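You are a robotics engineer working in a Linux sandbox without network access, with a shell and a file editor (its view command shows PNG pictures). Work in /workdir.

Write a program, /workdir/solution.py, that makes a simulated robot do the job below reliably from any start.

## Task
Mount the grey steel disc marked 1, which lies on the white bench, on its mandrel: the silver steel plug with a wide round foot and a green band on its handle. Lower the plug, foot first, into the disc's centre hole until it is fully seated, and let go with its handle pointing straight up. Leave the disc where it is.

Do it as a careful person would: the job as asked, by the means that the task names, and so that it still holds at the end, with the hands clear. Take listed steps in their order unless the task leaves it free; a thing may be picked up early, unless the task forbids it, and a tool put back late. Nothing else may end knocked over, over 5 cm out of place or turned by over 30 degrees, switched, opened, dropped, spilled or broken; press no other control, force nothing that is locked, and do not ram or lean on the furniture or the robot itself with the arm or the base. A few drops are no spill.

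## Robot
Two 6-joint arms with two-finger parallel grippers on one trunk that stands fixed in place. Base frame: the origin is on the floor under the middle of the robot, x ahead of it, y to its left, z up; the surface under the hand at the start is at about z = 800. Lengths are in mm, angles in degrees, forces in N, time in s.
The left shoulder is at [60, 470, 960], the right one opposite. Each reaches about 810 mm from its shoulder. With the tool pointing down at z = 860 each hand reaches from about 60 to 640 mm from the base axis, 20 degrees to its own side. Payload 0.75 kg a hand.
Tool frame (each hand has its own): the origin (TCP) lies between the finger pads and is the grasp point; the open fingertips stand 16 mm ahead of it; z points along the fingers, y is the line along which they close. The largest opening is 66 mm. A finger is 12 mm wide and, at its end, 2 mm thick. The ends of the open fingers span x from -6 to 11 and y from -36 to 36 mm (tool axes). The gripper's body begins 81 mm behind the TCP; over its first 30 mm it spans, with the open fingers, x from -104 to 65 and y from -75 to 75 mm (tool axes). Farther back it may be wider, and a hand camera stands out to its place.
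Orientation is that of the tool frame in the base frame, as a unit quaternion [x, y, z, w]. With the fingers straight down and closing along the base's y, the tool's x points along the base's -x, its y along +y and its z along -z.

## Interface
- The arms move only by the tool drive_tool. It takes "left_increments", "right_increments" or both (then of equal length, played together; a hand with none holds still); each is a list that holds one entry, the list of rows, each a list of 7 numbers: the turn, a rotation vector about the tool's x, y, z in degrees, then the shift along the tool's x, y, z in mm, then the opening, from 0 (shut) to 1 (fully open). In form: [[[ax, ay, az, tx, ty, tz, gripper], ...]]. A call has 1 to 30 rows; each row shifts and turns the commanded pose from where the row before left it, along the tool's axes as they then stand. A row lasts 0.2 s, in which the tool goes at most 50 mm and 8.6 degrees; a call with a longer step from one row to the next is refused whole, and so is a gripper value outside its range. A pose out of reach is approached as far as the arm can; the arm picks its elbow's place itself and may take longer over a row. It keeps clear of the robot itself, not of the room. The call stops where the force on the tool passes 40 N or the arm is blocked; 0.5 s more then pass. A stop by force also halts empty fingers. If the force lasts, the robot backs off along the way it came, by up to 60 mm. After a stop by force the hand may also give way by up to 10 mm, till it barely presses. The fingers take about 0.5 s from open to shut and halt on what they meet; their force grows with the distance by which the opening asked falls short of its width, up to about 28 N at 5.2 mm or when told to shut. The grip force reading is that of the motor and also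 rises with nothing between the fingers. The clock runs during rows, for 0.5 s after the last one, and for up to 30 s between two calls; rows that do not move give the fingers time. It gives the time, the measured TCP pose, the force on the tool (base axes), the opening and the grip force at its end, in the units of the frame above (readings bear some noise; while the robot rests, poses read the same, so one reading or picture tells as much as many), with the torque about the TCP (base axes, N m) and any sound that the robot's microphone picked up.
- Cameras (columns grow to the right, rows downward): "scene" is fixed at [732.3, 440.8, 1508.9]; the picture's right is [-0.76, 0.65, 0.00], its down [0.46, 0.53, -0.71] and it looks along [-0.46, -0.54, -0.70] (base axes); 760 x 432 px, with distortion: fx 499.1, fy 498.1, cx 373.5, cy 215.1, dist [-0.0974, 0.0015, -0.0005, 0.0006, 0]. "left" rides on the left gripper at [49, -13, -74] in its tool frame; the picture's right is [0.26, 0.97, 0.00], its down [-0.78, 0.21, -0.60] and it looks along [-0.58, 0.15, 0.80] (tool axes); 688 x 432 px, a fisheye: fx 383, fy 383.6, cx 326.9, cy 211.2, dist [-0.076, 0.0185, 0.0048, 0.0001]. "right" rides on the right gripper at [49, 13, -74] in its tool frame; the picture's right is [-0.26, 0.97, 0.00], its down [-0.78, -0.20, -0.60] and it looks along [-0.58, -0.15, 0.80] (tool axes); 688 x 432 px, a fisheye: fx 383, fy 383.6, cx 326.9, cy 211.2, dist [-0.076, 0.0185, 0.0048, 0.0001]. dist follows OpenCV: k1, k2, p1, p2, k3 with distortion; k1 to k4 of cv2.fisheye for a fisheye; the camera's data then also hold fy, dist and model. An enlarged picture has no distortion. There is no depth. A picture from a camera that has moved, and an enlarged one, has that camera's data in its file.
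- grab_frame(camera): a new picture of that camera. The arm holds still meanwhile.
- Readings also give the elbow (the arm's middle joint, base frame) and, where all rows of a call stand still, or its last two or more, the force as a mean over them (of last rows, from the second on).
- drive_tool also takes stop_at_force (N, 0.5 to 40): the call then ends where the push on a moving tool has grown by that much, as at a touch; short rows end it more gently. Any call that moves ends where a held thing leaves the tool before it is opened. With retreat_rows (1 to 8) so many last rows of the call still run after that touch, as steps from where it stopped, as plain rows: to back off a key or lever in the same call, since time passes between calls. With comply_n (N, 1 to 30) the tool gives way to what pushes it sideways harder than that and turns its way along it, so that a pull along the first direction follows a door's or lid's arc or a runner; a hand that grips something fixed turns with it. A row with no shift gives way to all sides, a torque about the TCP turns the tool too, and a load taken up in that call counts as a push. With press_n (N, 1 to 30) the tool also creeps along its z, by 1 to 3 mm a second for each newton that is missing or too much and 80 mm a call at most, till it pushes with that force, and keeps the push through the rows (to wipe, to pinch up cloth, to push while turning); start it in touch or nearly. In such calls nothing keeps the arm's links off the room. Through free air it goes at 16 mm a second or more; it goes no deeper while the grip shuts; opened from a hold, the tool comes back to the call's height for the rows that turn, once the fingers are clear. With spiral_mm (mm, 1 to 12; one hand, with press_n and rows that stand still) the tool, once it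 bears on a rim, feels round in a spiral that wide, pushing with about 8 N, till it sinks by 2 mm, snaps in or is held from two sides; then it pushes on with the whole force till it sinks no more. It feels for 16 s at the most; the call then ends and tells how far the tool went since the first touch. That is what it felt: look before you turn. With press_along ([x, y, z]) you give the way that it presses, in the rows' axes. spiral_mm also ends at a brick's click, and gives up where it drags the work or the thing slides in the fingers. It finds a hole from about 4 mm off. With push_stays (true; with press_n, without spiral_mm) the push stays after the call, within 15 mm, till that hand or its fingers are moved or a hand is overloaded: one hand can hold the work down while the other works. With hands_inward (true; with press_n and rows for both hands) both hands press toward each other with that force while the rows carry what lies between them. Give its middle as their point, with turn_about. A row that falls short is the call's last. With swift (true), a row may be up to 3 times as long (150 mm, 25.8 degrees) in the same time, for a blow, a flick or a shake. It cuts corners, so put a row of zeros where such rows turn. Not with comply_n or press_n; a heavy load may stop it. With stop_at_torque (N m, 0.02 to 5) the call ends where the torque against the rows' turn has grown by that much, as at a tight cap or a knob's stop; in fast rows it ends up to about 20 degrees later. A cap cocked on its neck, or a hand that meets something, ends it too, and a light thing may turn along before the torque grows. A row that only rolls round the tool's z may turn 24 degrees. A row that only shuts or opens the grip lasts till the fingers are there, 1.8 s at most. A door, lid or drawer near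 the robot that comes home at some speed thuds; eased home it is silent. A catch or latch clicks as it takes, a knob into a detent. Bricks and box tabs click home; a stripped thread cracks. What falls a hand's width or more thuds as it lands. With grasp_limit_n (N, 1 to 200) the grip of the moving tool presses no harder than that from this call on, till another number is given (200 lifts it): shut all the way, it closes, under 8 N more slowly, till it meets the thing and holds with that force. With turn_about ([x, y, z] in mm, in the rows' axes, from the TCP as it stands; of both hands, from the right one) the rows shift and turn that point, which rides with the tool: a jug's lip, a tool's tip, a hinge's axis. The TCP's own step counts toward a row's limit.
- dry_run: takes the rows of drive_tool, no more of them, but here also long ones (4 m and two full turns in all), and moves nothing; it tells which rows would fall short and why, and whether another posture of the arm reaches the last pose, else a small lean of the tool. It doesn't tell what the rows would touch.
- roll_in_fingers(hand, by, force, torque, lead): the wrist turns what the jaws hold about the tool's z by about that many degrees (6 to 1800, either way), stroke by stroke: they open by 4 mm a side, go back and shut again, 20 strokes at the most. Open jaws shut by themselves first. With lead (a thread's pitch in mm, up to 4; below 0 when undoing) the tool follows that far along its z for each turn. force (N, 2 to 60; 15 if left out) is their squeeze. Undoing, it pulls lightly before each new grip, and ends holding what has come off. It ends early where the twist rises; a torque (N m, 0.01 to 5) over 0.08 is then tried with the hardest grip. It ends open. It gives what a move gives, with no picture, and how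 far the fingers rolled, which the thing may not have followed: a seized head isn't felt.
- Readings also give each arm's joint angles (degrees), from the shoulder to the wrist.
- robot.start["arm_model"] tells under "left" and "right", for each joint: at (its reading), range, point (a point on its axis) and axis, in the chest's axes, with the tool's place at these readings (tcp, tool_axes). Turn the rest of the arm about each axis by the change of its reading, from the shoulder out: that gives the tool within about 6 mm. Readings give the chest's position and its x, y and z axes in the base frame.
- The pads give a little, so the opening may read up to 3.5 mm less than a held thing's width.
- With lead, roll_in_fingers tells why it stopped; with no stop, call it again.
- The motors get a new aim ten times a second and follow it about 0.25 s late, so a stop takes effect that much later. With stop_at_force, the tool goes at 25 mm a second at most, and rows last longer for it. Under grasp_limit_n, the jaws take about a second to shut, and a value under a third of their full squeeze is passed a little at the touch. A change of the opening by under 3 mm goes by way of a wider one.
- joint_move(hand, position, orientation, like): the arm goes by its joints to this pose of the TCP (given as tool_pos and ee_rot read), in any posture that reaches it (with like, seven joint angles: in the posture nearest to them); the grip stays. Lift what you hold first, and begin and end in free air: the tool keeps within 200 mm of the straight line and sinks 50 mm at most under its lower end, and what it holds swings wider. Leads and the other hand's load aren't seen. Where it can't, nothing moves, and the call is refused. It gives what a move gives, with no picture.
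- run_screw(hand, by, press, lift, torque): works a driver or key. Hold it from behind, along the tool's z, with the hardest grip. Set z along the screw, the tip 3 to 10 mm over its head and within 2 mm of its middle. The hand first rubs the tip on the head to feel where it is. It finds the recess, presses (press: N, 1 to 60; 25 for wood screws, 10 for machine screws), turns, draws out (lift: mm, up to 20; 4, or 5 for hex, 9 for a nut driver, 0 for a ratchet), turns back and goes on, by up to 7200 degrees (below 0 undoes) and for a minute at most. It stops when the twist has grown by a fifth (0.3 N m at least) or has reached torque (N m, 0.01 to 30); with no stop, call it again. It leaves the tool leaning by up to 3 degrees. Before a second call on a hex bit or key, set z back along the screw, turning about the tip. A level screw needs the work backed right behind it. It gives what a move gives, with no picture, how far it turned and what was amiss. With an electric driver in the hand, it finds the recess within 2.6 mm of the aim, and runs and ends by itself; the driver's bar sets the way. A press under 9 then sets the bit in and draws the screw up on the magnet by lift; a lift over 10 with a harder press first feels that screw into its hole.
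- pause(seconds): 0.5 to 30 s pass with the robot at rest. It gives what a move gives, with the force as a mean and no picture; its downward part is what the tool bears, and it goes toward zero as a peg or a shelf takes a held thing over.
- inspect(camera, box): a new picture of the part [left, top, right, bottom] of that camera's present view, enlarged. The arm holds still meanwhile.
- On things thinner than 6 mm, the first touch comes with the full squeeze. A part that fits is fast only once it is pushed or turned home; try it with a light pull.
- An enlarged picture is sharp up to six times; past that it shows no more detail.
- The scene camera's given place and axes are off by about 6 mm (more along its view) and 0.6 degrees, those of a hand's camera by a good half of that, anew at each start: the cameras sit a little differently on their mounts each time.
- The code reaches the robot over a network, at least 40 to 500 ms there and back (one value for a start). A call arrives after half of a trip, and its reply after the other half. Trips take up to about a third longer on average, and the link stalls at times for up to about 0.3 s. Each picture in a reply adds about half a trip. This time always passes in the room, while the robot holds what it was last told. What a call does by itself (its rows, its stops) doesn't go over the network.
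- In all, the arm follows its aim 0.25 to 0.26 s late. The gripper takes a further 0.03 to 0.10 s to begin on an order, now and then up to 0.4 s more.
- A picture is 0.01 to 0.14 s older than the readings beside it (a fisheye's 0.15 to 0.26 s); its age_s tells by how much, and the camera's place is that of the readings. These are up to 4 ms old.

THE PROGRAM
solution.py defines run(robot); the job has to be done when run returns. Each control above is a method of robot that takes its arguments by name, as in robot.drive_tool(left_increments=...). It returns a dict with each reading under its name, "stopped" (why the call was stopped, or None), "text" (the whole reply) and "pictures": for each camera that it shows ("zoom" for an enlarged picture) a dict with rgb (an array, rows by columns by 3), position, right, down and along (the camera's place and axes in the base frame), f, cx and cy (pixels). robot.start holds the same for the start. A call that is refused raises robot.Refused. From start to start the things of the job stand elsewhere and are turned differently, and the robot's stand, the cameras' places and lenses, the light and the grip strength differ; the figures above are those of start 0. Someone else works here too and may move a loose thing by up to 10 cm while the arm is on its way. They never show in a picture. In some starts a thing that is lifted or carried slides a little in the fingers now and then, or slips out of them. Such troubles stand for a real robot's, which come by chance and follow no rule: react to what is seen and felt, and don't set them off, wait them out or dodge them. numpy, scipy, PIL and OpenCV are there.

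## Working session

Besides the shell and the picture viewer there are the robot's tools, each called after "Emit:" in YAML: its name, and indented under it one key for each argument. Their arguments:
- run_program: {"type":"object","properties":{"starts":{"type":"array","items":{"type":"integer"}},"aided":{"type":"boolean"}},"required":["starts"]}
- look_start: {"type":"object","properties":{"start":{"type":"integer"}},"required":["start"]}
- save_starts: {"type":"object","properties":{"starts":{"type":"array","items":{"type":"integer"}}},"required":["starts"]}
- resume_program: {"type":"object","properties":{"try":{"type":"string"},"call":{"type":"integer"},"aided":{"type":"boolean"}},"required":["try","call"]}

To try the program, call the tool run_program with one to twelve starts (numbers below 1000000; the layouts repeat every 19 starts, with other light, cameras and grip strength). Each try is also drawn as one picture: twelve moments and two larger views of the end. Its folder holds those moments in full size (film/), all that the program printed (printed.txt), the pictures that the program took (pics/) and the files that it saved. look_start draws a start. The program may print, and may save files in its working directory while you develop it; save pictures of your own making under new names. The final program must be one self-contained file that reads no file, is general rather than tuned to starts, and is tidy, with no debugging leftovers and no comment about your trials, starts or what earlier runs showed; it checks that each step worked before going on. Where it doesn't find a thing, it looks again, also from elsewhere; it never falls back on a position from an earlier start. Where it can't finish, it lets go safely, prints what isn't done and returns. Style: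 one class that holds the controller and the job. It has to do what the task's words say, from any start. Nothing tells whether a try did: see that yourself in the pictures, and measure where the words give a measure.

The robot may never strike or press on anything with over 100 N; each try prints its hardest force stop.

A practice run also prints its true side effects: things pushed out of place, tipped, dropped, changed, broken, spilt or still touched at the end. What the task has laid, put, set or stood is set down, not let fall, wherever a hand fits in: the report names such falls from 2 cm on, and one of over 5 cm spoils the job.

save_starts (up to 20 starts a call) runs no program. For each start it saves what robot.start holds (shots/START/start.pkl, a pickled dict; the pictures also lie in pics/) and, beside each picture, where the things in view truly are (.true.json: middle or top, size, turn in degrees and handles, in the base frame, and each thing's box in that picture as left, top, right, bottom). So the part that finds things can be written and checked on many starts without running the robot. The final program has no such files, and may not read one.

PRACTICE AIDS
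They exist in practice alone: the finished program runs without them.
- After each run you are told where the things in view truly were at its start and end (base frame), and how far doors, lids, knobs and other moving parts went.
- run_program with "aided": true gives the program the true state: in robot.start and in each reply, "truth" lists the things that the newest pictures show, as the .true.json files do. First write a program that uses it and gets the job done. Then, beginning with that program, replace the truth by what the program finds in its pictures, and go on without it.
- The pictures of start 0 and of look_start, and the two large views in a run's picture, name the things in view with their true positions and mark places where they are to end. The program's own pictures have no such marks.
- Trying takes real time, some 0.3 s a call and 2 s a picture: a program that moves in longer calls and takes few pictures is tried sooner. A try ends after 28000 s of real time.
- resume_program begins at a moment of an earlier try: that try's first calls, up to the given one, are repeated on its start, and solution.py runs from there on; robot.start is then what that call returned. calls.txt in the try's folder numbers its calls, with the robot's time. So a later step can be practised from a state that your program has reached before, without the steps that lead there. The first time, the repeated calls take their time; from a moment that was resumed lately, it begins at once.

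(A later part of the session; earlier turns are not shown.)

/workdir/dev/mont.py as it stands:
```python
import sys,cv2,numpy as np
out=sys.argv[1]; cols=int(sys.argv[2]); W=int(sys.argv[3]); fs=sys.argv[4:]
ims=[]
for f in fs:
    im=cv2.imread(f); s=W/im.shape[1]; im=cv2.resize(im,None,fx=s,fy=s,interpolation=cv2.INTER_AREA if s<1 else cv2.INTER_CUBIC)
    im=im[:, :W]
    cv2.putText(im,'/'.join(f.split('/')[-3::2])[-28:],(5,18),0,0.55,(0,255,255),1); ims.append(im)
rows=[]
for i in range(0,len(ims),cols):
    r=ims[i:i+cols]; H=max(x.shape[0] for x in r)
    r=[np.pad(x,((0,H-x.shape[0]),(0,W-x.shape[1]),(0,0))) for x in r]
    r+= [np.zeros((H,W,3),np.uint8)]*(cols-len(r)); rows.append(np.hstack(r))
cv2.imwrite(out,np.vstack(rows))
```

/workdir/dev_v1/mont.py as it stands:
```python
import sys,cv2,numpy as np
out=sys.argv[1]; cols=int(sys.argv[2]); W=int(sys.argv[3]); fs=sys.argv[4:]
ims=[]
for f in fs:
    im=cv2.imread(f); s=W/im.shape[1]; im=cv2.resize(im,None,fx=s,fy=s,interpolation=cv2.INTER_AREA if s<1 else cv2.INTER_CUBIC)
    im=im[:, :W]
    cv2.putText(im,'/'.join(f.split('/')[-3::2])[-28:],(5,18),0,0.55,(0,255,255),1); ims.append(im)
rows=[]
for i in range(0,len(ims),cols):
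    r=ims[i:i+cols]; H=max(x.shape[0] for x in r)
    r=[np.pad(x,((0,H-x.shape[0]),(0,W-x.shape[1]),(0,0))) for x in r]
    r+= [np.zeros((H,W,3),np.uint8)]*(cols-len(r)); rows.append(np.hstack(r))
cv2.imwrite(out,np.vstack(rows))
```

```bash
cd /workdir && cut -c1-230 runs/011_start4/printed.txt | head -190
```

```text
   disc v01_c1.jpg [(array([529.5, 306.8, 794.7]), array([-0.8,  0.3]), '236/0.84')] 
   mark 0.98
   plug v02_c4.jpg (array([ 457.2, -145.5,  797.2]), array([-0.9,  0.1]), '155/0.83') bore=[445.0, -142.0, 857.0]/0 stee=[521.0, 309.0, 809.0]/0 cpu 0.1 
   PLACE ('right', array([ 457.2, -145.5,  797.2]), False) [360.  15. 800.] [545, 570]
PICK right 20.0 (62.0,) (array([ 457.2, -145.5,  797.2]), array([-0.,  0.,  1.]))
 c6 t=6.5 mv l [ 299.9  389.9 1070.2] d=280 err [ 2.   0.  -0.8] [ 0.   0.2 -0.3] lead [ 0.  -1.6  0.4  0.1  0.1  0.2] q3,5=108,91 F[11.4, -5.6, 4.4] w66.1 
 c8 t=10.8 mv r [ 374.4 -213.2  980. ] d=117 err [ 0.   0.5 -0.3] [-0.1  0.1  0.3] lead [-0.1 -2.   0.2  0.  -0.4  0. ] q3,5=109,52 F[10.3, 9.6, 2.8] w66.0 
   plug v03_c9.jpg (array([ 447.9, -149.9,  797.9]), array([-1.6,  3.2]), '163/0.89') bore=[445.0, -142.0, 857.0]/0 stee=[521.0, 309.0, 809.0]/0 cpu 0.1 
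 c10 t=13.9 mv r [ 420.7 -158.9  941.9] d=81 err [-0.3  0.2 -0.1] [ 0.3 -0.1 -0.1] lead [ 0.1 -0.  -1.2 -0.2  0.3  0.1] q3,5=97,50 F[-8.8, -10.0, -1.0] w66.0 
   plug v04_c11.jpg (array([ 447.2, -144.5,  800.2]), array([0.2, 0.1]), '160/0.87') bore=[445.0, -142.0, 857.0]/0 stee=[521.0, 309.0, 809.0]/0 cpu 0.1 
 c12 t=17.6 mv r [ 447.7 -144.2  862. ] d=85 err [1.2 0.7 0.6] [ 0.2 -0.1 -0.2] lead [-0.1 -0.2 -0.8 -0.1 -0.1  0.1] q3,5=95,40 F[-10.4, -8.1, 3.0] w66.0 
   plug v05_c13.jpg (array([ 448.4, -146.8,  800.2]), array([-0. , -0.2]), '158/0.91') bore=[445.0, -142.0, 857.0]/0 stee=[864.0, -239.0, 828.0]/0 cpu 0.1 
 c14 t=19.8 mv r [ 448.4 -147.   862. ] d=4 err [-1.  -0.5 -1.4] [-0.2  0.2  0.1] lead [-0.1 -2.5  0.1  0.1 -0.3 -0.2] q3,5=96,40 F[12.3, 11.8, -3.8] w66.0 
   plug v06_c15.jpg (array([ 448. , -147.1,  800.1]), array([ 0., -0.]), '160/0.92') bore=[445.0, -142.0, 857.0]/0 stee=[864.0, -239.0, 828.0]/0 cpu 0.1 
 c16 grip right 0.0 23.2 32.9 [ 446.8 -147.4  860.2] twist [-3.1 -0.8  1.1] -0.2
HANDOVER
   PLACE ('right', array([ 448. , -147.1,  800. ]), False) [360.  15. 800.] [545, 570]
 c17 t=24.4 mv r [ 446.8 -147.4  873.2] d=13 err [1.1 1.3 2.6] [ 0.2 -0.3 -0.1] lead [-0.1 -3.8 -0.8  0.2 -0.2 -0.5] q3,5=95,42 F[1.1, 1.3, -17.3] w23.2 
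   plug v07_c18.jpg (array([ 452.3, -148.5,  815.7]), array([-0.4, -0.4]), '122/0.88') bore=[448.0, -144.0, 873.0]/0 stee=[864.0, -239.0, 828.0]/0 cpu 0.1 
      hold [19.1 -4.7 57. ] [-19.3   0.1]
 c19 t=28.2 mv r [401.8 -64.7 873.1] d=94 err [ 0.5 -1.2 -0.5] [-0.1 -0.   0.1] lead [ 0.2 -1.  -1.2  0.1 -0.  -0. ] q3,5=88,45 F[-11.3, -14.0, -5.8] w23.2 
   plug v08_c20.jpg (array([406.6, -68.2, 812.4]), array([-0.1,  0.1]), '121/0.86') bore=[402.0, -64.0, 870.0]/0 stee=[521.0, 309.0, 809.0]/0 cpu 0.1 
      hold [19.3 -4.8 57. ] [-19.3   0.1]
 c21 t=32.1 mv r [355.5  16.6 873.2] d=95 err [ 0.2  0.1 -0. ] [0.2 0.1 0. ] lead [ 0.3 -1.1 -1.2 -0.2  0.  -0.1] q3,5=75,51 F[-10.4, -19.0, -5.4] w23.2 
   plug v09_c22.jpg (array([360. ,  14.9, 812.8]), array([ 0.1, -0.2]), '122/0.87') bore=[355.0, 19.0, 871.0]/0 stee=[521.0, 309.0, 809.0]/0 cpu 0.1 
      hold [19.7 -4.9 57. ] [-19.3   0.1]
 c23 t=35.5 mv r [355.6  16.9 848.4] d=25 err [ 1.3  1.7 11.1] [ 0.9 -0.5  0.1] lead [ 0.1 -0.1  0.1 -0.2 -0.5  0.5] q3,5=76,47 F[0.0, 0.7, 11.4] w23.2 T
 c24 grip right 1.0 66.2 0.0 [357.1  17.7 856.2] twist [-3.1 -0.8  1.1] -0.2
 c25 t=40.6 mv r [357.1  17.7 980. ] d=124 err [-0.3  1.3  3.1] [ 0.4 -0.3  0.3] lead [-0.  -2.4 -0.9  0.1  0.2 -0. ] q3,5=63,66 F[0.0, -0.5, -7.4] w66.2 
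PICK left 21.563387328863097 (62.0,) (array([361.8,  17.6, 799.1]), array([-0., -0.,  1.]))
 c26 t=44.2 mv r [ 299.9 -390.1 1070.2] d=422 err [ 1.7 -0.3 -0.9] [0.1 0.  0.2] lead [ 0.2 -1.3  0.2 -0.2  0.3  0.3] q3,5=108,92 F[11.2, 5.9, 3.6] w66.2 
 c27 t=47.4 mv l [301.  108.7 980. ] d=296 err [ 0.6 -0.3 -0.1] [ 0.1 -0.2  0. ] lead [ 0.1 -0.3 -0.8  0.2 -0.1 -0.4] q3,5=105,51 F[-6.7, 13.7, -2.5] w66.1 
   plug v10_c28.jpg (array([350.9,  32.9, 789.1]), array([ 1.4, -2.4]), '154/0.83') bore=[356.0, 21.0, 857.0]/0 stee=[521.0, 309.0, 809.0]/0 cpu 0.2 
 c29 t=50.6 mv l [338.1  51.1 941.1] d=82 err [ 0.   0.4 -1.2] [-0.3 -0.1  0.2] lead [ 0.1 -0.1 -1.3  0.   0.7 -0.2] q3,5=91,51 F[-10.2, 14.9, -2.6] w66.1 
   plug v11_c30.jpg (array([356.4,  26.1, 799.9]), array([0. , 0.1]), '151/0.83') bore=[356.0, 21.0, 857.0]/0 stee=[521.0, 309.0, 809.0]/0 cpu 0.2 
 c31 t=54.5 mv l [356.5  26.4 862. ] d=84 err [-1.1 -1.8  0.5] [-0.2 -0.1  0. ] lead [-0.2 -0.2 -1.   0.1 -0.  -0.5] q3,5=88,43 F[-9.2, 12.8, 2.8] w66.1 
   plug v12_c32.jpg (array([356.6,  27.2, 799.9]), array([-0.1,  0.1]), '158/0.91') bore=[356.0, 21.0, 857.0]/0 stee=[521.0, 309.0, 809.0]/0 cpu 0.2 
 c33 t=56.7 mv l [356.6  27.3 862. ] d=3 err [-1.3  0.4 -0.3] [ 0.2  0.1 -0.1] lead [-0.2 -2.7  0.1  0.  -0.4 -0.2] q3,5=88,43 F[7.1, -10.1, -7.1] w66.1 
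   plug v13_c34.jpg (array([356.5,  27.3, 800.3]), array([ 0.1, -0. ]), '152/0.88') bore=[356.0, 21.0, 857.0]/0 stee=[521.0, 309.0, 809.0]/0 cpu 0.2 
 c35 grip left 0.0 23.1 33.0 [356.   28.5 861.9] twist [ 0.1 -2.6 -0. ] 6.4
SEAT
 c36 t=62.1 mv l [356.   28.5 892.9] d=31 err [ 3.  -3.6 19.2] [-1.9 -1.1  0. ] lead [ 0.1 -2.6 -0.7 -0.3 -0.2  0.2] q3,5=85,47 F[0.0, 0.8, -4.4] w23.1 
 c37 t=64.3 mv l [356.   28.5 892.9] d=20 err [ 2.9 -3.6 19.3] [-1.8 -1.4  0.2] lead [ 0.1  0.7  0.4  0.2 -0.3 -0.1] q3,5=86,47 F[0.2, 1.2, 13.6] w23.1 
 c38 t=66.6 mv l [356.   28.5 892.9] d=20 err [ 2.9 -3.4 19.2] [-1.9 -1.3  0. ] lead [ 0.   1.3  0.5  0.2  0.  -0.3] q3,5=86,47 F[-7.0, 10.9, 12.2] w23.1 
   plug v14_c39.jpg (array([359.3,  22.9, 799.3]), array([-0.1, -0.1]), '146/0.82') bore=[358.0, 17.0, 857.0]/0 stee=[521.0, 309.0, 809.0]/0 cpu 0.1 
      hold [ 43.5  -1.3 104.1] [-23.    0.1]
 c40 t=70.9 mv l [415.4 120.1 943.8] d=115 err [-3.7  1.3 -7.6] [ 0.8  0.7 -0.3] lead [-0.3 -3.5 -0.4  0.1 -0.1 -0.2] q3,5=94,48 F[13.5, -15.0, -9.9] w23.1 
   plug v15_c41.jpg (array([411. , 120.2, 823.4]), array([ 0.7, -0.7]), '148/0.84') bore=[412.0, 115.0, 882.0]/1 stee=[521.0, 309.0, 809.0]/0 cpu 0.2 
      hold [ 43.1  -1.6 104.2] [-23.    0.1]
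 c42 t=75.3 mv l [469.1 216.3 943.7] d=111 err [-0.9  1.  -1.5] [ 0.2  0.4 -0.1] lead [-0.2 -3.4 -0.2  0.  -0.7 -0. ] q3,5=98,47 F[11.7, -7.2, -11.3] w23.1 
   plug v16_c43.jpg (array([469. , 215.4, 829.3]), array([ 0.3, -0.2]), '136/0.77') bore=[471.0, 212.0, 888.0]/0 stee=[521.0, 309.0, 809.0]/0 cpu 0.3 
      hold [ 43.   -1.4 104.4] [-22.9   0.1]
 c44 t=79.8 mv l [527.8 309.6 943.9] d=110 err [-0.8  1.4 -6. ] [0.3 0.9 0.2] lead [-0.1 -1.1 -0.9  0.1 -0.5  0.1] q3,5=94,49 F[-18.3, 6.3, -9.4] w23.1 
   plug v17_c45.jpg (array([527.3, 309.5, 825.3]), array([ 0.8, -0.3]), '144/0.81') bore=[530.0, 308.0, 884.0]/1 stee=[521.0, 309.0, 809.0]/0 cpu 0.1 
      hold [ 42.6  -1.6 104.2] [-22.8   0.1]
   plug v18_c46.jpg (array([527.5, 309.4, 825.4]), array([ 0.8, -0.3]), '123/0.81') bore=[530.0, 308.0, 884.0]/1 stee=[521.0, 309.0, 809.0]/0 cpu 0.1 
      hold [ 42.3  -1.6 104.2] [-22.8   0.1]
   disc v18_c46.jpg [(array([518.7, 310.6, 799.2]), array([-1. , -0.1]), '116/0.82')] 
      REL [ 9.3 -1.2 26.2] [ 1.8 -0.2]
 c47 t=83.5 mv l [513.1 312.9 935.4] d=14 err [-0.7  0.2 -0.9] [-0.1  0.4  0.1] lead [ 0.2 -3.4 -0.1 -0.4 -0.7  0.3] q3,5=100,45 F[19.5, -5.5, -8.3] w23.1 
   plug v19_c48.jpg (array([513. , 310.8, 821.9]), array([0.6, 0. ]), '129/0.85') bore=[516.0, 310.0, 880.0]/0 stee=[521.0, 309.0, 809.0]/0 cpu 0.1 
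      hold [ 43.   -1.8 104.1] [-23.    0.1]
   disc v19_c48.jpg [(array([518.1, 309.7, 799.4]), array([ 1.4, -0.3]), '96/0.91')] 
      REL [-5.7  1.3 22.5] [-0.9  0.4]
 c49 t=85.8 mv l [518.7 311.5 935.6] d=6 err [-1.8 -0.1 -2. ] [ 0.3  0.3 -0.4] lead [-0.1 -0.9 -1.2  0.1 -0.2  0. ] q3,5=97,47 F[-17.4, 5.3, -9.0] w23.1 
 c50 t=87.2 mv l [518.7 311.5 935.6] d=3 err [-0.5  0.7 -0.8] [0.  0.3 0.3] lead [-0.1 -2.2 -1.1  0.  -0.5  0. ] q3,5=97,47 F[-8.7, 2.7, -13.2] w23.1 
   plug v20_c51.jpg (array([519.3, 310.1, 822.3]), array([0.3, 0. ]), '131/0.86') bore=[521.0, 309.0, 880.0]/1 stee=[521.0, 309.0, 809.0]/0 cpu 0.1 
      hold [ 43.   -1.8 104. ] [-23.    0.2]
   disc v20_c51.jpg [(array([519.7, 309.4, 800.1]), array([-1.4,  0.3]), '106/0.90')] 
      REL [ 0.2  0.5 22.2] [ 1.6 -0.3]
 c52 t=89.6 mv l [513.7 312.6 935.5] d=5 err [-1.7  1.1 -1.7] [0.1 0.6 0.1] lead [ 0.2 -3.5 -0.2 -0.3 -0.8  0.3] q3,5=100,45 F[20.5, -6.7, -7.6] w23.1 
 c53 t=91.0 mv l [513.7 312.6 935.5] d=3 err [-1.  -0.4 -0.3] [ 0.2  0.2 -0.2] lead [ 0.  -3.4 -1.1 -0.  -0.7  0. ] q3,5=100,44 F[3.7, -2.5, -13.7] w23.1 
   plug v21_c54.jpg (array([514. , 310.6, 822.5]), array([ 0.1, -0.3]), '127/0.84') bore=[517.0, 309.0, 881.0]/1 stee=[521.0, 309.0, 809.0]/0 cpu 0.1 
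      hold [ 43.1  -1.7 104.1] [-22.9   0.1]
   disc v21_c54.jpg [(array([518.4, 309.9, 799.6]), array([ 1.3, -0.3]), '100/0.93')] 
      REL [-5.   0.8 23. ] [-1.2  0.1]
 c55 t=93.3 mv l [518.9 311.6 935.6] d=6 err [-1.6  0.7 -1.6] [-0.   0.3 -0. ] lead [-0.1 -0.8 -1.4 -0.2 -0.2 -0. ] q3,5=97,47 F[-16.5, 5.2, -9.2] w23.1 
 c56 t=94.7 mv l [518.9 311.6 935.6] d=2 err [-1.4  0.5 -1.1] [ 0.   0.2 -0. ] lead [ 0.1 -2.1 -1.5 -0.1 -0.2  0.3] q3,5=97,47 F[-1.5, 1.6, -9.9] w23.1 
 c57 t=96.1 mv l [518.9 311.6 935.6] d=2 err [ 0.2 -0.4 -0.5] [-0.1  0.1 -0. ] lead [ 0.  -1.  -1.3 -0.2 -0.3  0.1] q3,5=97,47 F[-17.9, 5.5, -9.3] w23.1 
   plug v22_c58.jpg (array([520.5, 308.8, 822.4]), array([0.1, 0.1]), '127/0.84') bore=[522.0, 308.0, 880.0]/1 stee=[521.0, 309.0, 809.0]/0 cpu 0.1 
      hold [ 43.   -1.8 104.2] [-22.9   0.1]
   disc v22_c58.jpg [(array([519.7, 309.4, 800.1]), array([-1.3,  0.5]), '111/0.85')] 
      REL [ 1.3 -0.8 22.3] [ 1.4 -0.4]
 c59 t=98.3 mv l [513.8 313.2 935.7] d=6 err [-0.8  0.1 -1. ] [0.  0.3 0.2] lead [-0.  -3.5 -0.2 -0.1 -0.6 -0. ] q3,5=100,44 F[20.0, -6.5, -8.8] w23.1 
 c60 t=99.7 mv l [513.8 313.2 935.7] d=1 err [-0.8  0.3 -0.7] [ 0.2  0.  -0.1] lead [-0.  -2.1 -1.   0.2 -0.3 -0.2] q3,5=100,44 F[-2.8, 1.9, -9.5] w23.1 
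   plug v23_c61.jpg (array([515.4, 311.3, 822.4]), array([-0.5,  0. ]), '128/0.85') bore=[518.0, 310.0, 880.0]/1 stee=[521.0, 309.0, 809.0]/0 cpu 0.1 
      hold [ 42.1  -1.8 104.4] [-22.4   0.1]
   disc v23_c61.jpg [(array([518.2, 310.3, 799.9]), array([ 1.3, -0.5]), '99/0.93')] 
      REL [-3.3  1.2 22.5] [-1.8  0.5]
 c62 t=102.0 mv l [518.8 311.8 935.6] d=6 err [ 0.1 -1.2  0.6] [-0.2 -0.2  0. ] lead [-0.2 -0.8 -1.4  0.   0.1 -0.3] q3,5=97,47 F[-17.9, 5.3, -8.7] w23.1 
 c63 t=103.5 mv l [518.8 311.8 935.6] d=1 err [ 0.2 -0.2 -0.7] [ 0.2 -0.  -0.2] lead [-0.2 -1.  -0.7  0.1 -0.1 -0.3] q3,5=97,47 F[-8.0, 2.0, -4.1] w23.1 
   plug v24_c64.jpg (array([520.4, 309.4, 822.3]), array([-0.1, -0.2]), '128/0.85') bore=[522.0, 309.0, 880.0]/1 stee=[521.0, 309.0, 809.0]/0 cpu 0.1 
      hold [ 42.1  -2.2 104.5] [-22.3   0.1]
   disc v24_c64.jpg [(array([519.5, 309.6, 800.3]), array([-1.3,  0.6]), '108/0.84')] 
      REL [ 1.4 -0.4 22. ] [ 1.2 -0.8]
 c65 t=105.6 mv l [514.2 313.9 935.6] d=5 err [-0.6  0.5  0.7] [ 0.   0.3 -0. ] lead [-0.1 -3.4 -0.  -0.1 -0.9 -0.1] q3,5=99,46 F[20.2, -7.4, -8.5] w23.1 
   plug v25_c66.jpg (array([514.4, 312.1, 823.1]), array([0.2, 0. ]), '126/0.84') bore=[518.0, 311.0, 882.0]/1 stee=[521.0, 309.0, 809.0]/0 cpu 0.1 
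      hold [ 42.   -1.9 105.1] [-22.1   0.1]
   disc v25_c66.jpg [(array([518. , 310.2, 799.2]), array([ 1.3, -0.5]), '98/0.92')] 
      REL [-4.1  2.2 23.9] [-1.1  0.5]
 c67 t=107.9 mv l [518.7 311.6 936.1] d=6 err [0.8 0.2 1.3] [-0.1 -0.1 -0.1] lead [ 0.2 -0.9 -1.2 -0.2 -0.3  0.5] q3,5=96,48 F[-16.5, 7.1, -9.8] w23.1 
 c68 t=109.3 mv l [518.7 311.6 936.1] d=2 err [0.2 0.2 0.8] [0.  0.1 0.1] lead [ 0.2 -2.2  0.1 -0.1 -0.7  0.2] q3,5=96,48 F[10.8, -3.0, -5.5] w23.1 
   plug v26_c69.jpg (array([519.8, 309.7, 824.2]), array([0.2, 0. ]), '129/0.86') bore=[522.0, 309.0, 882.0]/1 stee=[521.0, 309.0, 809.0]/0 cpu 0.1 
      hold [ 41.9  -1.8 104.7] [-22.2   0.2]
   disc v26_c69.jpg [(array([519.3, 309.8, 800.2]), array([-1.3,  0.4]), '110/0.85')] 
      REL [ 1.1 -0.3 24. ] [ 1.4 -0.4]
 c70 t=111.4 mv l [513.9 313.3 935.8] d=5 err [-1.6  1.2 -1.6] [ 0.3  0.8 -0. ] lead [ 0.1 -3.6  0.1 -0.1 -1.1  0.3] q3,5=99,46 F[20.7, -6.0, -8.6] w23.1 
 c71 t=112.8 mv l [513.9 313.3 935.8] d=3 err [-1.9  1.2 -1.1] [ 0.2  0.7 -0. ] lead [ 0.1 -3.6  0.1 -0.1 -1.   0.4] q3,5=99,46 F[18.3, -6.5, -9.6] w23.1 
 c72 t=114.2 mv l [513.9 313.3 935.8] d=2 err [-1.  -0.  -0.6] [-0.   0.3  0.1] lead [ 0.2 -2.3 -0.6 -0.2 -0.7  0.2] q3,5=99,46 F[3.0, -1.4, -8.3] w23.1 
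   plug v27_c73.jpg (array([513.7, 311.4, 822.4]), array([ 0.4, -0. ]), '128/0.85') bore=[517.0, 310.0, 880.0]/1 stee=[521.0, 309.0, 809.0]/0 cpu 0.1 
      hold [ 41.8  -1.6 104.8] [-22.2   0.1]
   disc v27_c73.jpg [(array([518.2, 310.3, 799.8]), array([ 1.4, -0.5]), '97/0.92')] 
      REL [-5.   1.3 22.6] [-1.   0.5]
 c74 t=116.7 mv l [518.8 311.4 935.8] d=6 err [-0.1  0.2 -0.5] [-0.1 -0.   0.1] lead [ 0.1 -0.8 -1.4 -0.2  0.   0.3] q3,5=96,48 F[-17.0, 5.5, -8.1] w23.1 
   plug v28_c75.jpg (array([520.4, 309.1, 822.4]), array([-0.1,  0.1]), '131/0.87') bore=[522.0, 308.0, 880.0]/0 stee=[521.0, 309.0, 809.0]/0 cpu 0.1 
      hold [ 41.5  -1.9 105. ] [-22.1   0.1]
   disc v28_c75.jpg [(array([520. , 309.7, 800.2]), array([-1.4,  0.6]), '109/0.87')] 
      REL [ 1.  -0.8 22.3] [ 1.3 -0.5]
 c76 t=118.9 mv l [514.1 313.8 935.9] d=5 err [-2.1  1.  -0.5] [ 0.1  0.4 -0.1] lead [-0.1 -3.4 -0.2  0.  -0.7 -0.1] q3,5=99,46 F[18.5, -7.6, -10.3] w23.1 
 c77 t=120.3 mv l [514.1 313.8 935.9] d=2 err [0.1 0.4 1.1] [-0.1 -0.2 -0.1] lead [ 0.1 -0.6 -1.4 -0.2 -0.3  0.5] q3,5=99,45 F[-13.2, 5.9, -5.3] w23.1 
 c78 t=121.8 mv l [514.1 313.8 935.9] d=1 err [0.8 0.4 0. ] [-0.   0.2 -0.1] lead [ 0.3 -0.9 -1.1 -0.3 -0.4  0.6] q3,5=99,46 F[-16.6, 6.1, -7.9] w23.1 
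   plug v29_c79.jpg (array([517.9, 311.4, 823.3]), array([-1. ,  0.4]), '125/0.84') bore=[520.0, 310.0, 881.0]/2 stee=[521.0, 309.0, 809.0]/0 cpu 0.1 
      hold [ 39.8  -1.8 105.5] [-21.    0.1]
   disc v29_c79.jpg [(array([516.8, 310.8, 799.7]), array([-0.1, -0.3]), '112/0.87')] 
      REL [ 1.2  0.7 23.6] [-0.9  0.7]
 c80 t=124.0 mv l [514.4 312.6 935.7] d=2 err [-0.1 -0.2 -0.4] [-0.3 -0.   0.1] lead [ 0.3 -0.8 -1.4 -0.4  0.1  0.3] q3,5=98,47 F[-16.5, 8.0, -9.7] w23.1 
   plug v30_c81.jpg (array([515.6, 309.7, 822.7]), array([0. , 0.3]), '126/0.85') bore=[519.0, 309.0, 880.0]/1 stee=[521.0, 309.0, 809.0]/0 cpu 0.1 
      hold [ 39.6  -1.8 105.4] [-21.    0.1]
   disc v30_c81.jpg [(array([517.9, 309.7, 800.5]), array([ 1.4, -0.4]), '95/0.90')] 
      REL [-2.9  0.1 22.2] [-1.4  0.7]
 c82 t=126.2 mv l [518.9 311.3 935.6] d=5 err [ 0.3 -0.9  0. ] [-0.2  0.2 -0.1] lead [ 0.1 -1.  -1.1 -0.4 -0.3  0.4] q3,5=95,50 F[-14.8, 5.1, -7.5] w23.1 
   plug v31_c83.jpg (array([520.4, 307.9, 822.8]), array([0.1, 0.2]), '128/0.86') bore=[522.0, 307.0, 881.0]/1 stee=[521.0, 309.0, 809.0]/0 cpu 0.1 
      hold [ 39.5  -1.8 105.7] [-21.    0.1]
   disc v31_c83.jpg [(array([519.8, 309.4, 799.9]), array([-1.4,  0.6]), '107/0.84')] 
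      REL [ 1.1 -1.7 23. ] [ 1.5 -0.4]
 c84 t=128.4 mv l [514.  313.4 935.8] d=6 err [-0.5  1.2 -1.5] [0.1 0.4 0.1] lead [ 0.  -3.6 -0.1 -0.2 -0.6  0.1] q3,5=98,47 F[18.5, -6.4, -9.8] w23.1 
 c85 t=129.8 mv l [514.  313.4 935.8] d=2 err [-1.1 -1.2 -0.3] [0.  0.3 0.3] lead [ 0.  -3.6 -0.6  0.2 -0.7 -0.4] q3,5=98,48 F[4.7, -1.5, -15.1] w23.1 
 c86 t=131.2 mv l [514.  313.4 935.8] d=2 err [-0.5 -1.   0.2] [ 0.   0.1 -0.3] lead [-0.2 -2.3 -0.5 -0.1 -0.6  0. ] q3,5=98,47 F[2.4, -1.5, -8.7] w23.1 
   plug v32_c87.jpg (array([514.6, 310.1, 823.4]), array([-0.2,  0.1]), '128/0.86') bore=[518.0, 309.0, 881.0]/1 stee=[521.0, 309.0, 809.0]/0 cpu 0.1 
      hold [ 39.3  -1.9 105.6] [-20.7   0.1]
   disc v32_c87.jpg [(array([518. , 310.2, 799.8]), array([ 1.4, -0.6]), '96/0.91')] 
      REL [-3.9  0.1 23.6] [-1.6  0.7]
 c88 t=133.4 mv l [519.4 311.4 935.7] d=6 err [-1.2  0.2  0.5] [ 0.2  0.  -0. ] lead [-0.2 -0.7 -1.4  0.1 -0.3 -0.2] q3,5=95,51 F[-18.1, 6.0, -9.2] w23.1 
 c89 t=134.8 mv l [519.4 311.4 935.7] d=1 err [-0.1 -0.3  0.1] [-0.   0.1 -0.2] lead [-0.1 -0.8 -1.2 -0.  -0.5 -0. ] q3,5=94,51 F[-15.4, 4.5, -7.0] w23.1 
   plug v33_c90.jpg (array([520.1, 308.8, 823.2]), array([0.1, 0.2]), '126/0.85') bore=[522.0, 308.0, 881.0]/1 stee=[521.0, 309.0, 809.0]/0 cpu 0.2 
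      hold [ 39.   -2.  105.7] [-20.6   0.2]
   disc v33_c90.jpg [(array([519.7, 309.5, 800.1]), array([-1.4,  0.7]), '103/0.81')] 
      REL [ 0.9 -1.  23.1] [ 1.5 -0.5]
 c91 t=137.1 mv l [514.4 313.6 935.6] d=6 err [-1.2  0.9  0. ] [0.  0.5 0. ] lead [-0.  -3.5  0.  -0.1 -0.9 -0.1] q3,5=97,48 F[20.9, -7.7, -8.0] w23.1 
 c92 t=138.5 mv l [514.4 313.6 935.6] d=2 err [-1.6  0.5 -0.4] [0.1 0.4 0.1] lead [ 0.1 -2.1 -0.1 -0.1 -0.7  0.2] q3,5=97,48 F[10.8, -3.5, -3.6] w23.1 
 c93 t=139.9 mv l [514.4 313.6 935.6] d=2 err [-0.6  0.  -0.2] [0.1 0.1 0.1] lead [-0.  -0.8 -1.3  0.1 -0.5 -0.4] q3,5=97,48 F[-16.7, 5.1, -5.3] w23.1 
   plug v34_c94.jpg (array([515.2, 311.4, 821.9]), array([-0.2,  0. ]), '124/0.84') bore=[518.0, 310.0, 880.0]/1 stee=[521.0, 309.0, 809.0]/0 cpu 0.1 
      hold [ 38.8  -2.1 106.8] [-20.4   0.2]
   disc v34_c94.jpg [(array([518.2, 310.6, 799.6]), array([ 1.5, -0.7]), '95/0.92')] 
      REL [-3.6  1.1 22.3] [-1.6  0.7]
 c95 t=142.3 mv l [519.4 311.5 936.6] d=6 err [ 0.5 -0.3 -0.7] [-0.1  0.1 -0. ] lead [ 0.2 -1.  -1.2 -0.2 -0.1  0.4] q3,5=94,51 F[-18.7, 6.4, -8.8] w23.1 
   plug v35_c96.jpg (array([521. , 309.1, 823.3]), array([0.1, 0.1]), '124/0.84') bore=[523.0, 308.0, 880.0]/1 stee=[521.0, 309.0, 809.0]/0 cpu 0.1 
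      hold [ 38.4  -1.9 105.9] [-20.4   0.3]
   disc v35_c96.jpg [(array([519.8, 309.5, 800.4]), array([-1.5,  0.6]), '104/0.81')] 
      REL [ 1.7 -0.7 22.9] [ 1.6 -0.5]
 c97 t=144.7 mv l [513.9 313.3 935.6] d=6 err [-1.3  0.7 -1.6] [0.  0.2 0.2] lead [ 0.1 -3.5 -0.4  0.  -0.3 -0.2] q3,5=97,48 F[20.4, -8.0, -7.3] w23.1 
 c98 t=146.1 mv l [513.9 313.3 935.6] d=2 err [-0.6  0.3 -1.2] [ 0.1  0.1 -0.3] lead [ 0.1 -2.2 -1.4 -0.1 -0.2  0.1] q3,5=97,48 F[-2.8, 1.4, -9.0] w23.1 
 c99 t=147.5 mv l [513.9 313.3 935.6] d=1 err [-0.  -0.2 -0.2] [-0.1  0.   0.2] lead [ 0.  -2.2 -1.3 -0.1 -0.1  0.1] q3,5=97,48 F[-8.6, 3.4, -13.2] w23.1 
   plug v36_c100.jpg (array([515.6, 311.1, 823.1]), array([-0.3,  0.1]), '124/0.84') bore=[518.0, 310.0, 881.0]/1 stee=[521.0, 309.0, 809.0]/0 cpu 0.1 
      hold [ 37.8  -1.6 105.8] [-20.1   0.2]
   disc v36_c100.jpg [(array([518.1, 310.4, 799.8]), array([ 1.5, -0.7]), '95/0.91')] 
      REL [-3.1  1.  23.4] [-1.8  0.8]
 c101 t=149.8 mv l [519.4 311.  935.3] d=6 err [-0.7 -1.3  0.3] [0.1 0.1 0.1] lead [-0.1 -0.9 -1.3  0.1 -0.3 -0.2] q3,5=94,52 F[-17.7, 6.5, -8.9] w23.1 
 c102 t=151.3 mv l [519.4 311.  935.3] d=2 err [-0.8 -0.9  0.2] [0.  0.2 0.1] lead [-0.2 -2.2 -0.7  0.1 -0.6 -0.5] q3,5=94,52 F[6.6, -3.3, -7.3] w23.1 
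 c103 t=152.8 mv l [519.4 311.  935.3] d=1 err [0.6 0.3 0.6] [-0.1 -0.   0.1] lead [-0.  -2.2 -0.6 -0.2 -0.4 -0.2] q3,5=94,52 F[8.3, -3.2, -5.5] w23.1 
   plug v37_c104.jpg (array([520.7, 309.6, 823.1]), array([0. , 0.1]), '128/0.86') bore=[523.0, 309.0, 881.0]/1 stee=[521.0, 309.0, 809.0]/0 cpu 0.1 
      hold [ 38.5  -1.4 106. ] [-20.1   0.1]
   disc v37_c104.jpg [(array([519.7, 309.8, 799.8]), array([-1.5,  0.7]), '107/0.83')] 
      REL [ 1.6 -0.4 23.2] [ 1.5 -0.6]
 c105 t=155.1 mv l [514.3 313.3 935.8] d=6 err [-1.2 -0.1 -0. ] [-0.1  0.2 -0.1] lead [-0.  -3.4 -0.4 -0.1 -0.5  0.2] q3,5=97,49 F[20.7, -8.0, -8.2] w23.1 
 c106 t=156.6 mv l [514.3 313.3 935.8] d=1 err [1.3 0.  0.6] [-0.1 -0.   0.5] lead [-0.  -1.  -1.  -0.  -0.5 -0.3] q3,5=96,49 F[-15.8, 6.2, -8.1] w23.1 
 c107 t=158.0 mv l [514.3 313.3 935.8] d=1 err [-0.8  0.  -0.9] [-0.1  0.3  0. ] lead [ 0.  -3.5 -0.4 -0.1 -0.5 -0.1] q3,5=97,49 F[14.9, -5.0, -11.5] w23.1 
   plug v38_c108.jpg (array([513.8, 311.1, 821.9]), array([0.2, 0. ]), '123/0.83') bore=[517.0, 310.0, 880.0]/1 stee=[521.0, 309.0, 809.0]/0 cpu 0.1 
      hold [ 38.3  -1.9 106.3] [-20.1   0.1]
   disc v38_c108.jpg [(array([517.8, 310.4, 799.4]), array([ 1.4, -0.6]), '95/0.90')] 
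      REL [-4.6  1.  22.5] [-1.1  0.7]
 c109 t=160.3 mv l [519.2 311.4 936. ] d=6 err [-0.5  0.2 -1.5] [-0.3 -0.3 -0.1] lead [ 0.2 -0.8 -1.8 -0.4  0.7  0.5] q3,5=95,51 F[-17.8, 6.1, -9.1] w23.1 
 c110 t=161.7 mv l [519.2 311.4 936. ] d=2 err [ 1.1 -0.9  0.1] [-0.2 -0.2  0. ] lead [ 0.1 -1.  -1.4 -0.2  0.1  0.2] q3,5=94,51 F[-18.4, 7.3, -8.7] w23.1 
 c111 t=163.1 mv l [519.2 311.4 936. ] d=1 err [-0.7  0.  -0.3] [ 0.   0.2 -0. ] lead [-0.  -3.5 -0.4 -0.2 -0.3  0.1] q3,5=94,51 F[20.1, -7.5, -8.4] w23.1 
   plug v39_c112.jpg (array([519. , 309.4, 823. ]), array([0.2, 0.1]), '125/0.84') bore=[521.0, 308.0, 880.0]/1 stee=[521.0, 309.0, 809.0]/0 cpu 0.1 
      hold [ 38.1  -1.8 106.1] [-20.1   0.2]
   disc v39_c112.jpg [(array([521.3, 309.2, 800.4]), array([ 0.2, -0.1]), '94/0.90')] 
      REL [-2.3  0.3 22.6] [-0.   0.2]
 c113 t=166.5 mv l [519.7 311.1 921.7] d=14 err [-0.1  0.2  0.9] [0.1 0.3 0. ] lead [ 0.1 -0.9 -0.  -0.2 -0.9  0.3] q3,5=94,50 F[1.3, -0.9, 1.2] w23.1 T
   plug v40_c114.jpg (array([519.8, 309.6, 809.7]), array([ 0.4, -0. ]), '127/0.85') bore=[522.0, 309.0, 867.0]/1 stee=[521.0, 309.0, 809.0]/0 cpu 0.1 
```

View /workdir/runs/011_start4/film.png

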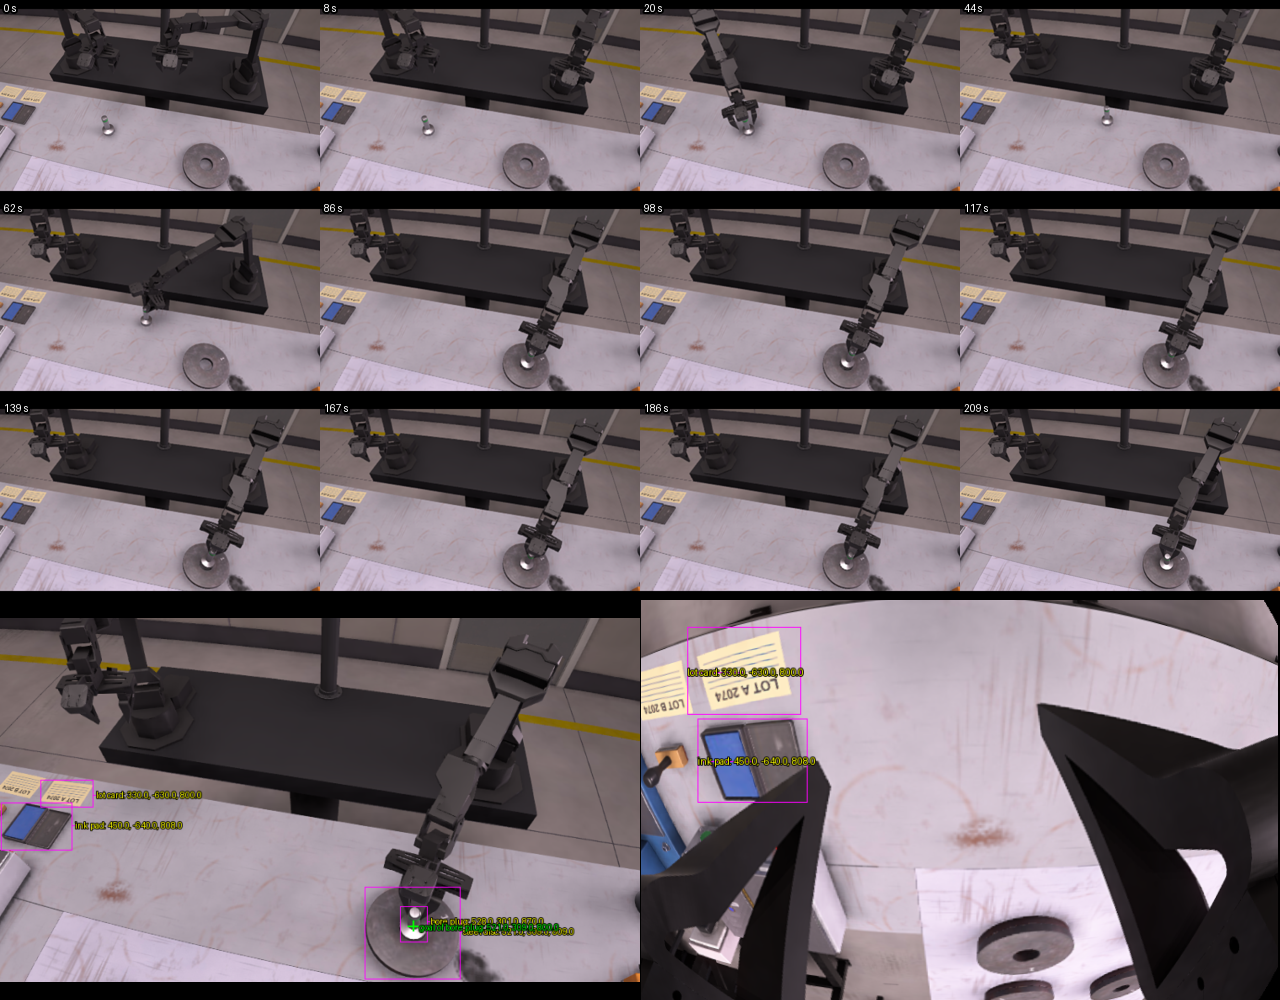

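```bash
cd /workdir && cut -c1-230 runs/011_start4/printed.txt | sed -n 190,235p; python3 dev/mont.py /tmp/m.png 2 760 runs/011_start4/v20_c51.jpg runs/011_start4/v21_c54.jpg runs/011_start4/v40_c114.jpg runs/011_start4/v47_c132.jpg
```

```text
   plug v40_c114.jpg (array([519.8, 309.6, 809.7]), array([ 0.4, -0. ]), '127/0.85') bore=[522.0, 309.0, 867.0]/1 stee=[521.0, 309.0, 809.0]/0 cpu 0.1 
      hold [ 38.3  -1.8 106.1] [-20.2   0.2]
   disc v40_c114.jpg [(array([521.5, 309. , 800.3]), array([ 0.2, -0. ]), '85/0.90')] 
      REL [-1.8  0.6  9.4] [0.2 0. ]
 c115 t=169.8 mv l [519.8 311.1 910.3] d=12 err [ 1.6 -0.4  8.2] [-0.4 -0.5  0.1] lead [ 0.1 -0.2  0.2 -0.4 -0.9  0.4] q3,5=95,48 F[5.1, -2.0, 11.9] w23.1 T
   plug v41_c116.jpg (array([520.6, 309.5, 805.8]), array([ 1.2, -0.4]), '127/0.84') bore=[523.0, 308.0, 864.0]/2 stee=[521.0, 309.0, 809.0]/0 cpu 0.1 
      hold [ 41.2  -1.5 104.8] [-21.9   0. ]
   disc v41_c116.jpg [(array([522.6, 308.8, 799.7]), array([ 0.1, -0.1]), '80/0.89')] 
      REL [-2.1  0.8  6.2] [ 1.  -0.4]
 c117 t=173.2 mv l [520.3 311.  906.8] d=12 err [ 1.6 -0.3 11.5] [-0.4 -0.6 -0.1] lead [ 0.1  0.1  0.4 -0.3 -1.4  0.6] q3,5=97,46 F[0.5, -0.2, 14.6] w23.1 T
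Trouble: the plug does not go into the hole.
SEAT
   plug v42_c118.jpg (array([520.9, 309.6, 806. ]), array([ 1.3, -0.4]), '130/0.86') bore=[523.0, 308.0, 864.0]/3 stee=[521.0, 309.0, 809.0]/0 cpu 0.1 
      hold [ 44.7  -1.1 103. ] [-23.7  -0. ]
   disc v42_c118.jpg [(array([522.6, 309. , 799.8]), array([-0.4,  0.1]), '80/0.88')] 
      REL [-1.7  0.5  6.3] [ 1.7 -0.5]
 c119 t=176.6 mv l [519.2 311.5 906.5] d=12 err [ 1.6 -0.2 11.2] [-0.4 -0.8  0. ] lead [ 0.1 -2.5  0.2 -0.4 -1.1  0.5] q3,5=100,41 F[14.5, -4.6, -1.8] w23.1 T
   plug v43_c120.jpg (array([520.3, 309.8, 805.9]), array([ 1.1, -0.4]), '122/0.84') bore=[523.0, 308.0, 864.0]/2 stee=[521.0, 309.0, 809.0]/0 cpu 0.1 
      hold [ 47.8  -1.4 100.8] [-25.4  -0.1]
   disc v43_c120.jpg [(array([521.7, 309.3, 799.7]), array([-0.2,  0. ]), '82/0.82')] 
      REL [-1.5  0.3  6.7] [ 1.3 -0.3]
 c121 t=179.9 mv l [518.6 312.  906. ] d=12 err [ 2.2 -0.7 11.4] [-0.4 -1.   0.2] lead [ 0.1  0.2  0.2 -0.1 -0.9  0. ] q3,5=102,38 F[0.3, 0.7, 13.4] w23.1 T
   plug v44_c122.jpg (array([520.6, 310.4, 807.1]), array([ 1.1, -0.5]), '107/0.81') bore=[523.0, 308.0, 864.0]/2 stee=[521.0, 309.0, 809.0]/0 cpu 0.1 
      hold [50.8 -1.  97.2] [-27.2  -0. ]
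   disc v44_c122.jpg [(array([522.5, 309.6, 800.6]), array([ 0.3, -0.5]), '86/0.77')] 
      REL [-2.1  0.5  7.8] [1.  0.3]
 c123 t=183.2 mv l [519.9 310.7 904.8] d=12 err [ 1.3  0.4 11.4] [-0.6 -0.5  0.3] lead [ 0.3  0.2  0.2 -0.5 -1.4  0.3] q3,5=103,35 F[-1.4, 0.5, 13.6] w23.1 T
   plug v45_c124.jpg (array([522.1, 311.4, 805.3]), array([ 3.1, -0.9]), '91/0.72') bore=[523.0, 308.0, 863.0]/3 stee=[521.0, 309.0, 809.0]/0 cpu 0.1 
      hold [53.3 -0.1 95. ] [-29.6   0.5]
   disc v45_c124.jpg [(array([525.7, 309.2, 801.8]), array([ 1.1, -1.5]), '89/0.79')] 
      REL [-4.5  1.2  7.4] [2.1 1.2]
 c125 t=186.2 mv l [520.6 308.1 926.1] d=12 err [ -1.4   2.4 -12. ] [-0.1  1.9  0.8] lead [ 0.4 -4.9 -0.3 -0.5 -0.9 -0.5] q3,5=104,35 F[24.7, -8.1, -18.7] w23.1 
 c126 t=188.5 mv l [520.6 308.1 926.1] d=12 err [ -2.4   2.1 -11.8] [0.1 1.7 0.5] lead [ 0.4 -5.4 -0.6 -0.3 -0.7 -0.9] q3,5=104,35 F[29.7, -9.6, -21.1] w23.1 
 c127 t=190.7 mv l [520.6 308.1 926.1] d=12 err [ -3.2   1.7 -11.2] [0.3 1.8 0.2] lead [ 0.4 -5.3 -1.7 -0.3 -1.  -0.7] q3,5=104,35 F[6.4, -0.1, -30.9] w23.1 
   plug v46_c128.jpg (array([529.2, 314.5, 803.6]), array([-1.3, -0.8]), '74/0.53') bore=[521.0, 308.0, 864.0]/2 stee=[521.0, 309.0, 809.0]/0 cpu 0.6 
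      hold [47.7  3.3 94.6] [-27.6   0.8]
   disc v46_c128.jpg [(array([532.9, 307.4, 806.6]), array([ 2. , -3.6]), '86/0.79')] 
      REL [-7.9  3.2  8.3] [-2.3  4.4]
 c129 t=194.2 mv l [529.9 300.1 913.2] d=17 err [-0.3 -1.6  1.9] [-0.7  0.  -0.2] lead [ 0.3 -0.7 -1.6 -0.5 -0.1  0.4] q3,5=97,43 F[-19.1, 9.6, -6.5] w23.1 
 c130 t=195.6 mv l [529.9 300.1 913.2] d=2 err [-0.2 -1.7  1.7] [-0.5  0.1 -0. ] lead [ 0.  -0.7 -0.8 -0.7 -0.4  0.4] q3,5=96,43 F[-11.0, 6.1, -6.2] w23.1 
 c131 t=197.0 mv l [529.9 300.1 913.2] d=2 err [ 0.3 -1.6  1.4] [-0.5 -0.3  0. ] lead [ 0.  -0.6 -0.5 -0.5 -0.   0.1] q3,5=97,43 F[5.5, -3.4, 3.6] w23.1 
   plug v47_c132.jpg None bore=[528.0, 301.0, 871.0]/12 stee=[521.0, 309.0, 809.0]/0 cpu 0.5 [(32, 0.27), (39, 0.25)]
Trouble: the plug is not to be seen in the fingers.
SEAT
   plug v48_c133.jpg None bore=[528.0, 301.0, 870.0]/12 stee=[521.0, 309.0, 809.0]/0 cpu 0.5 [(35, 0.3), (37, 0.24)]
Trouble: the plug is not to be seen in the fingers.
```

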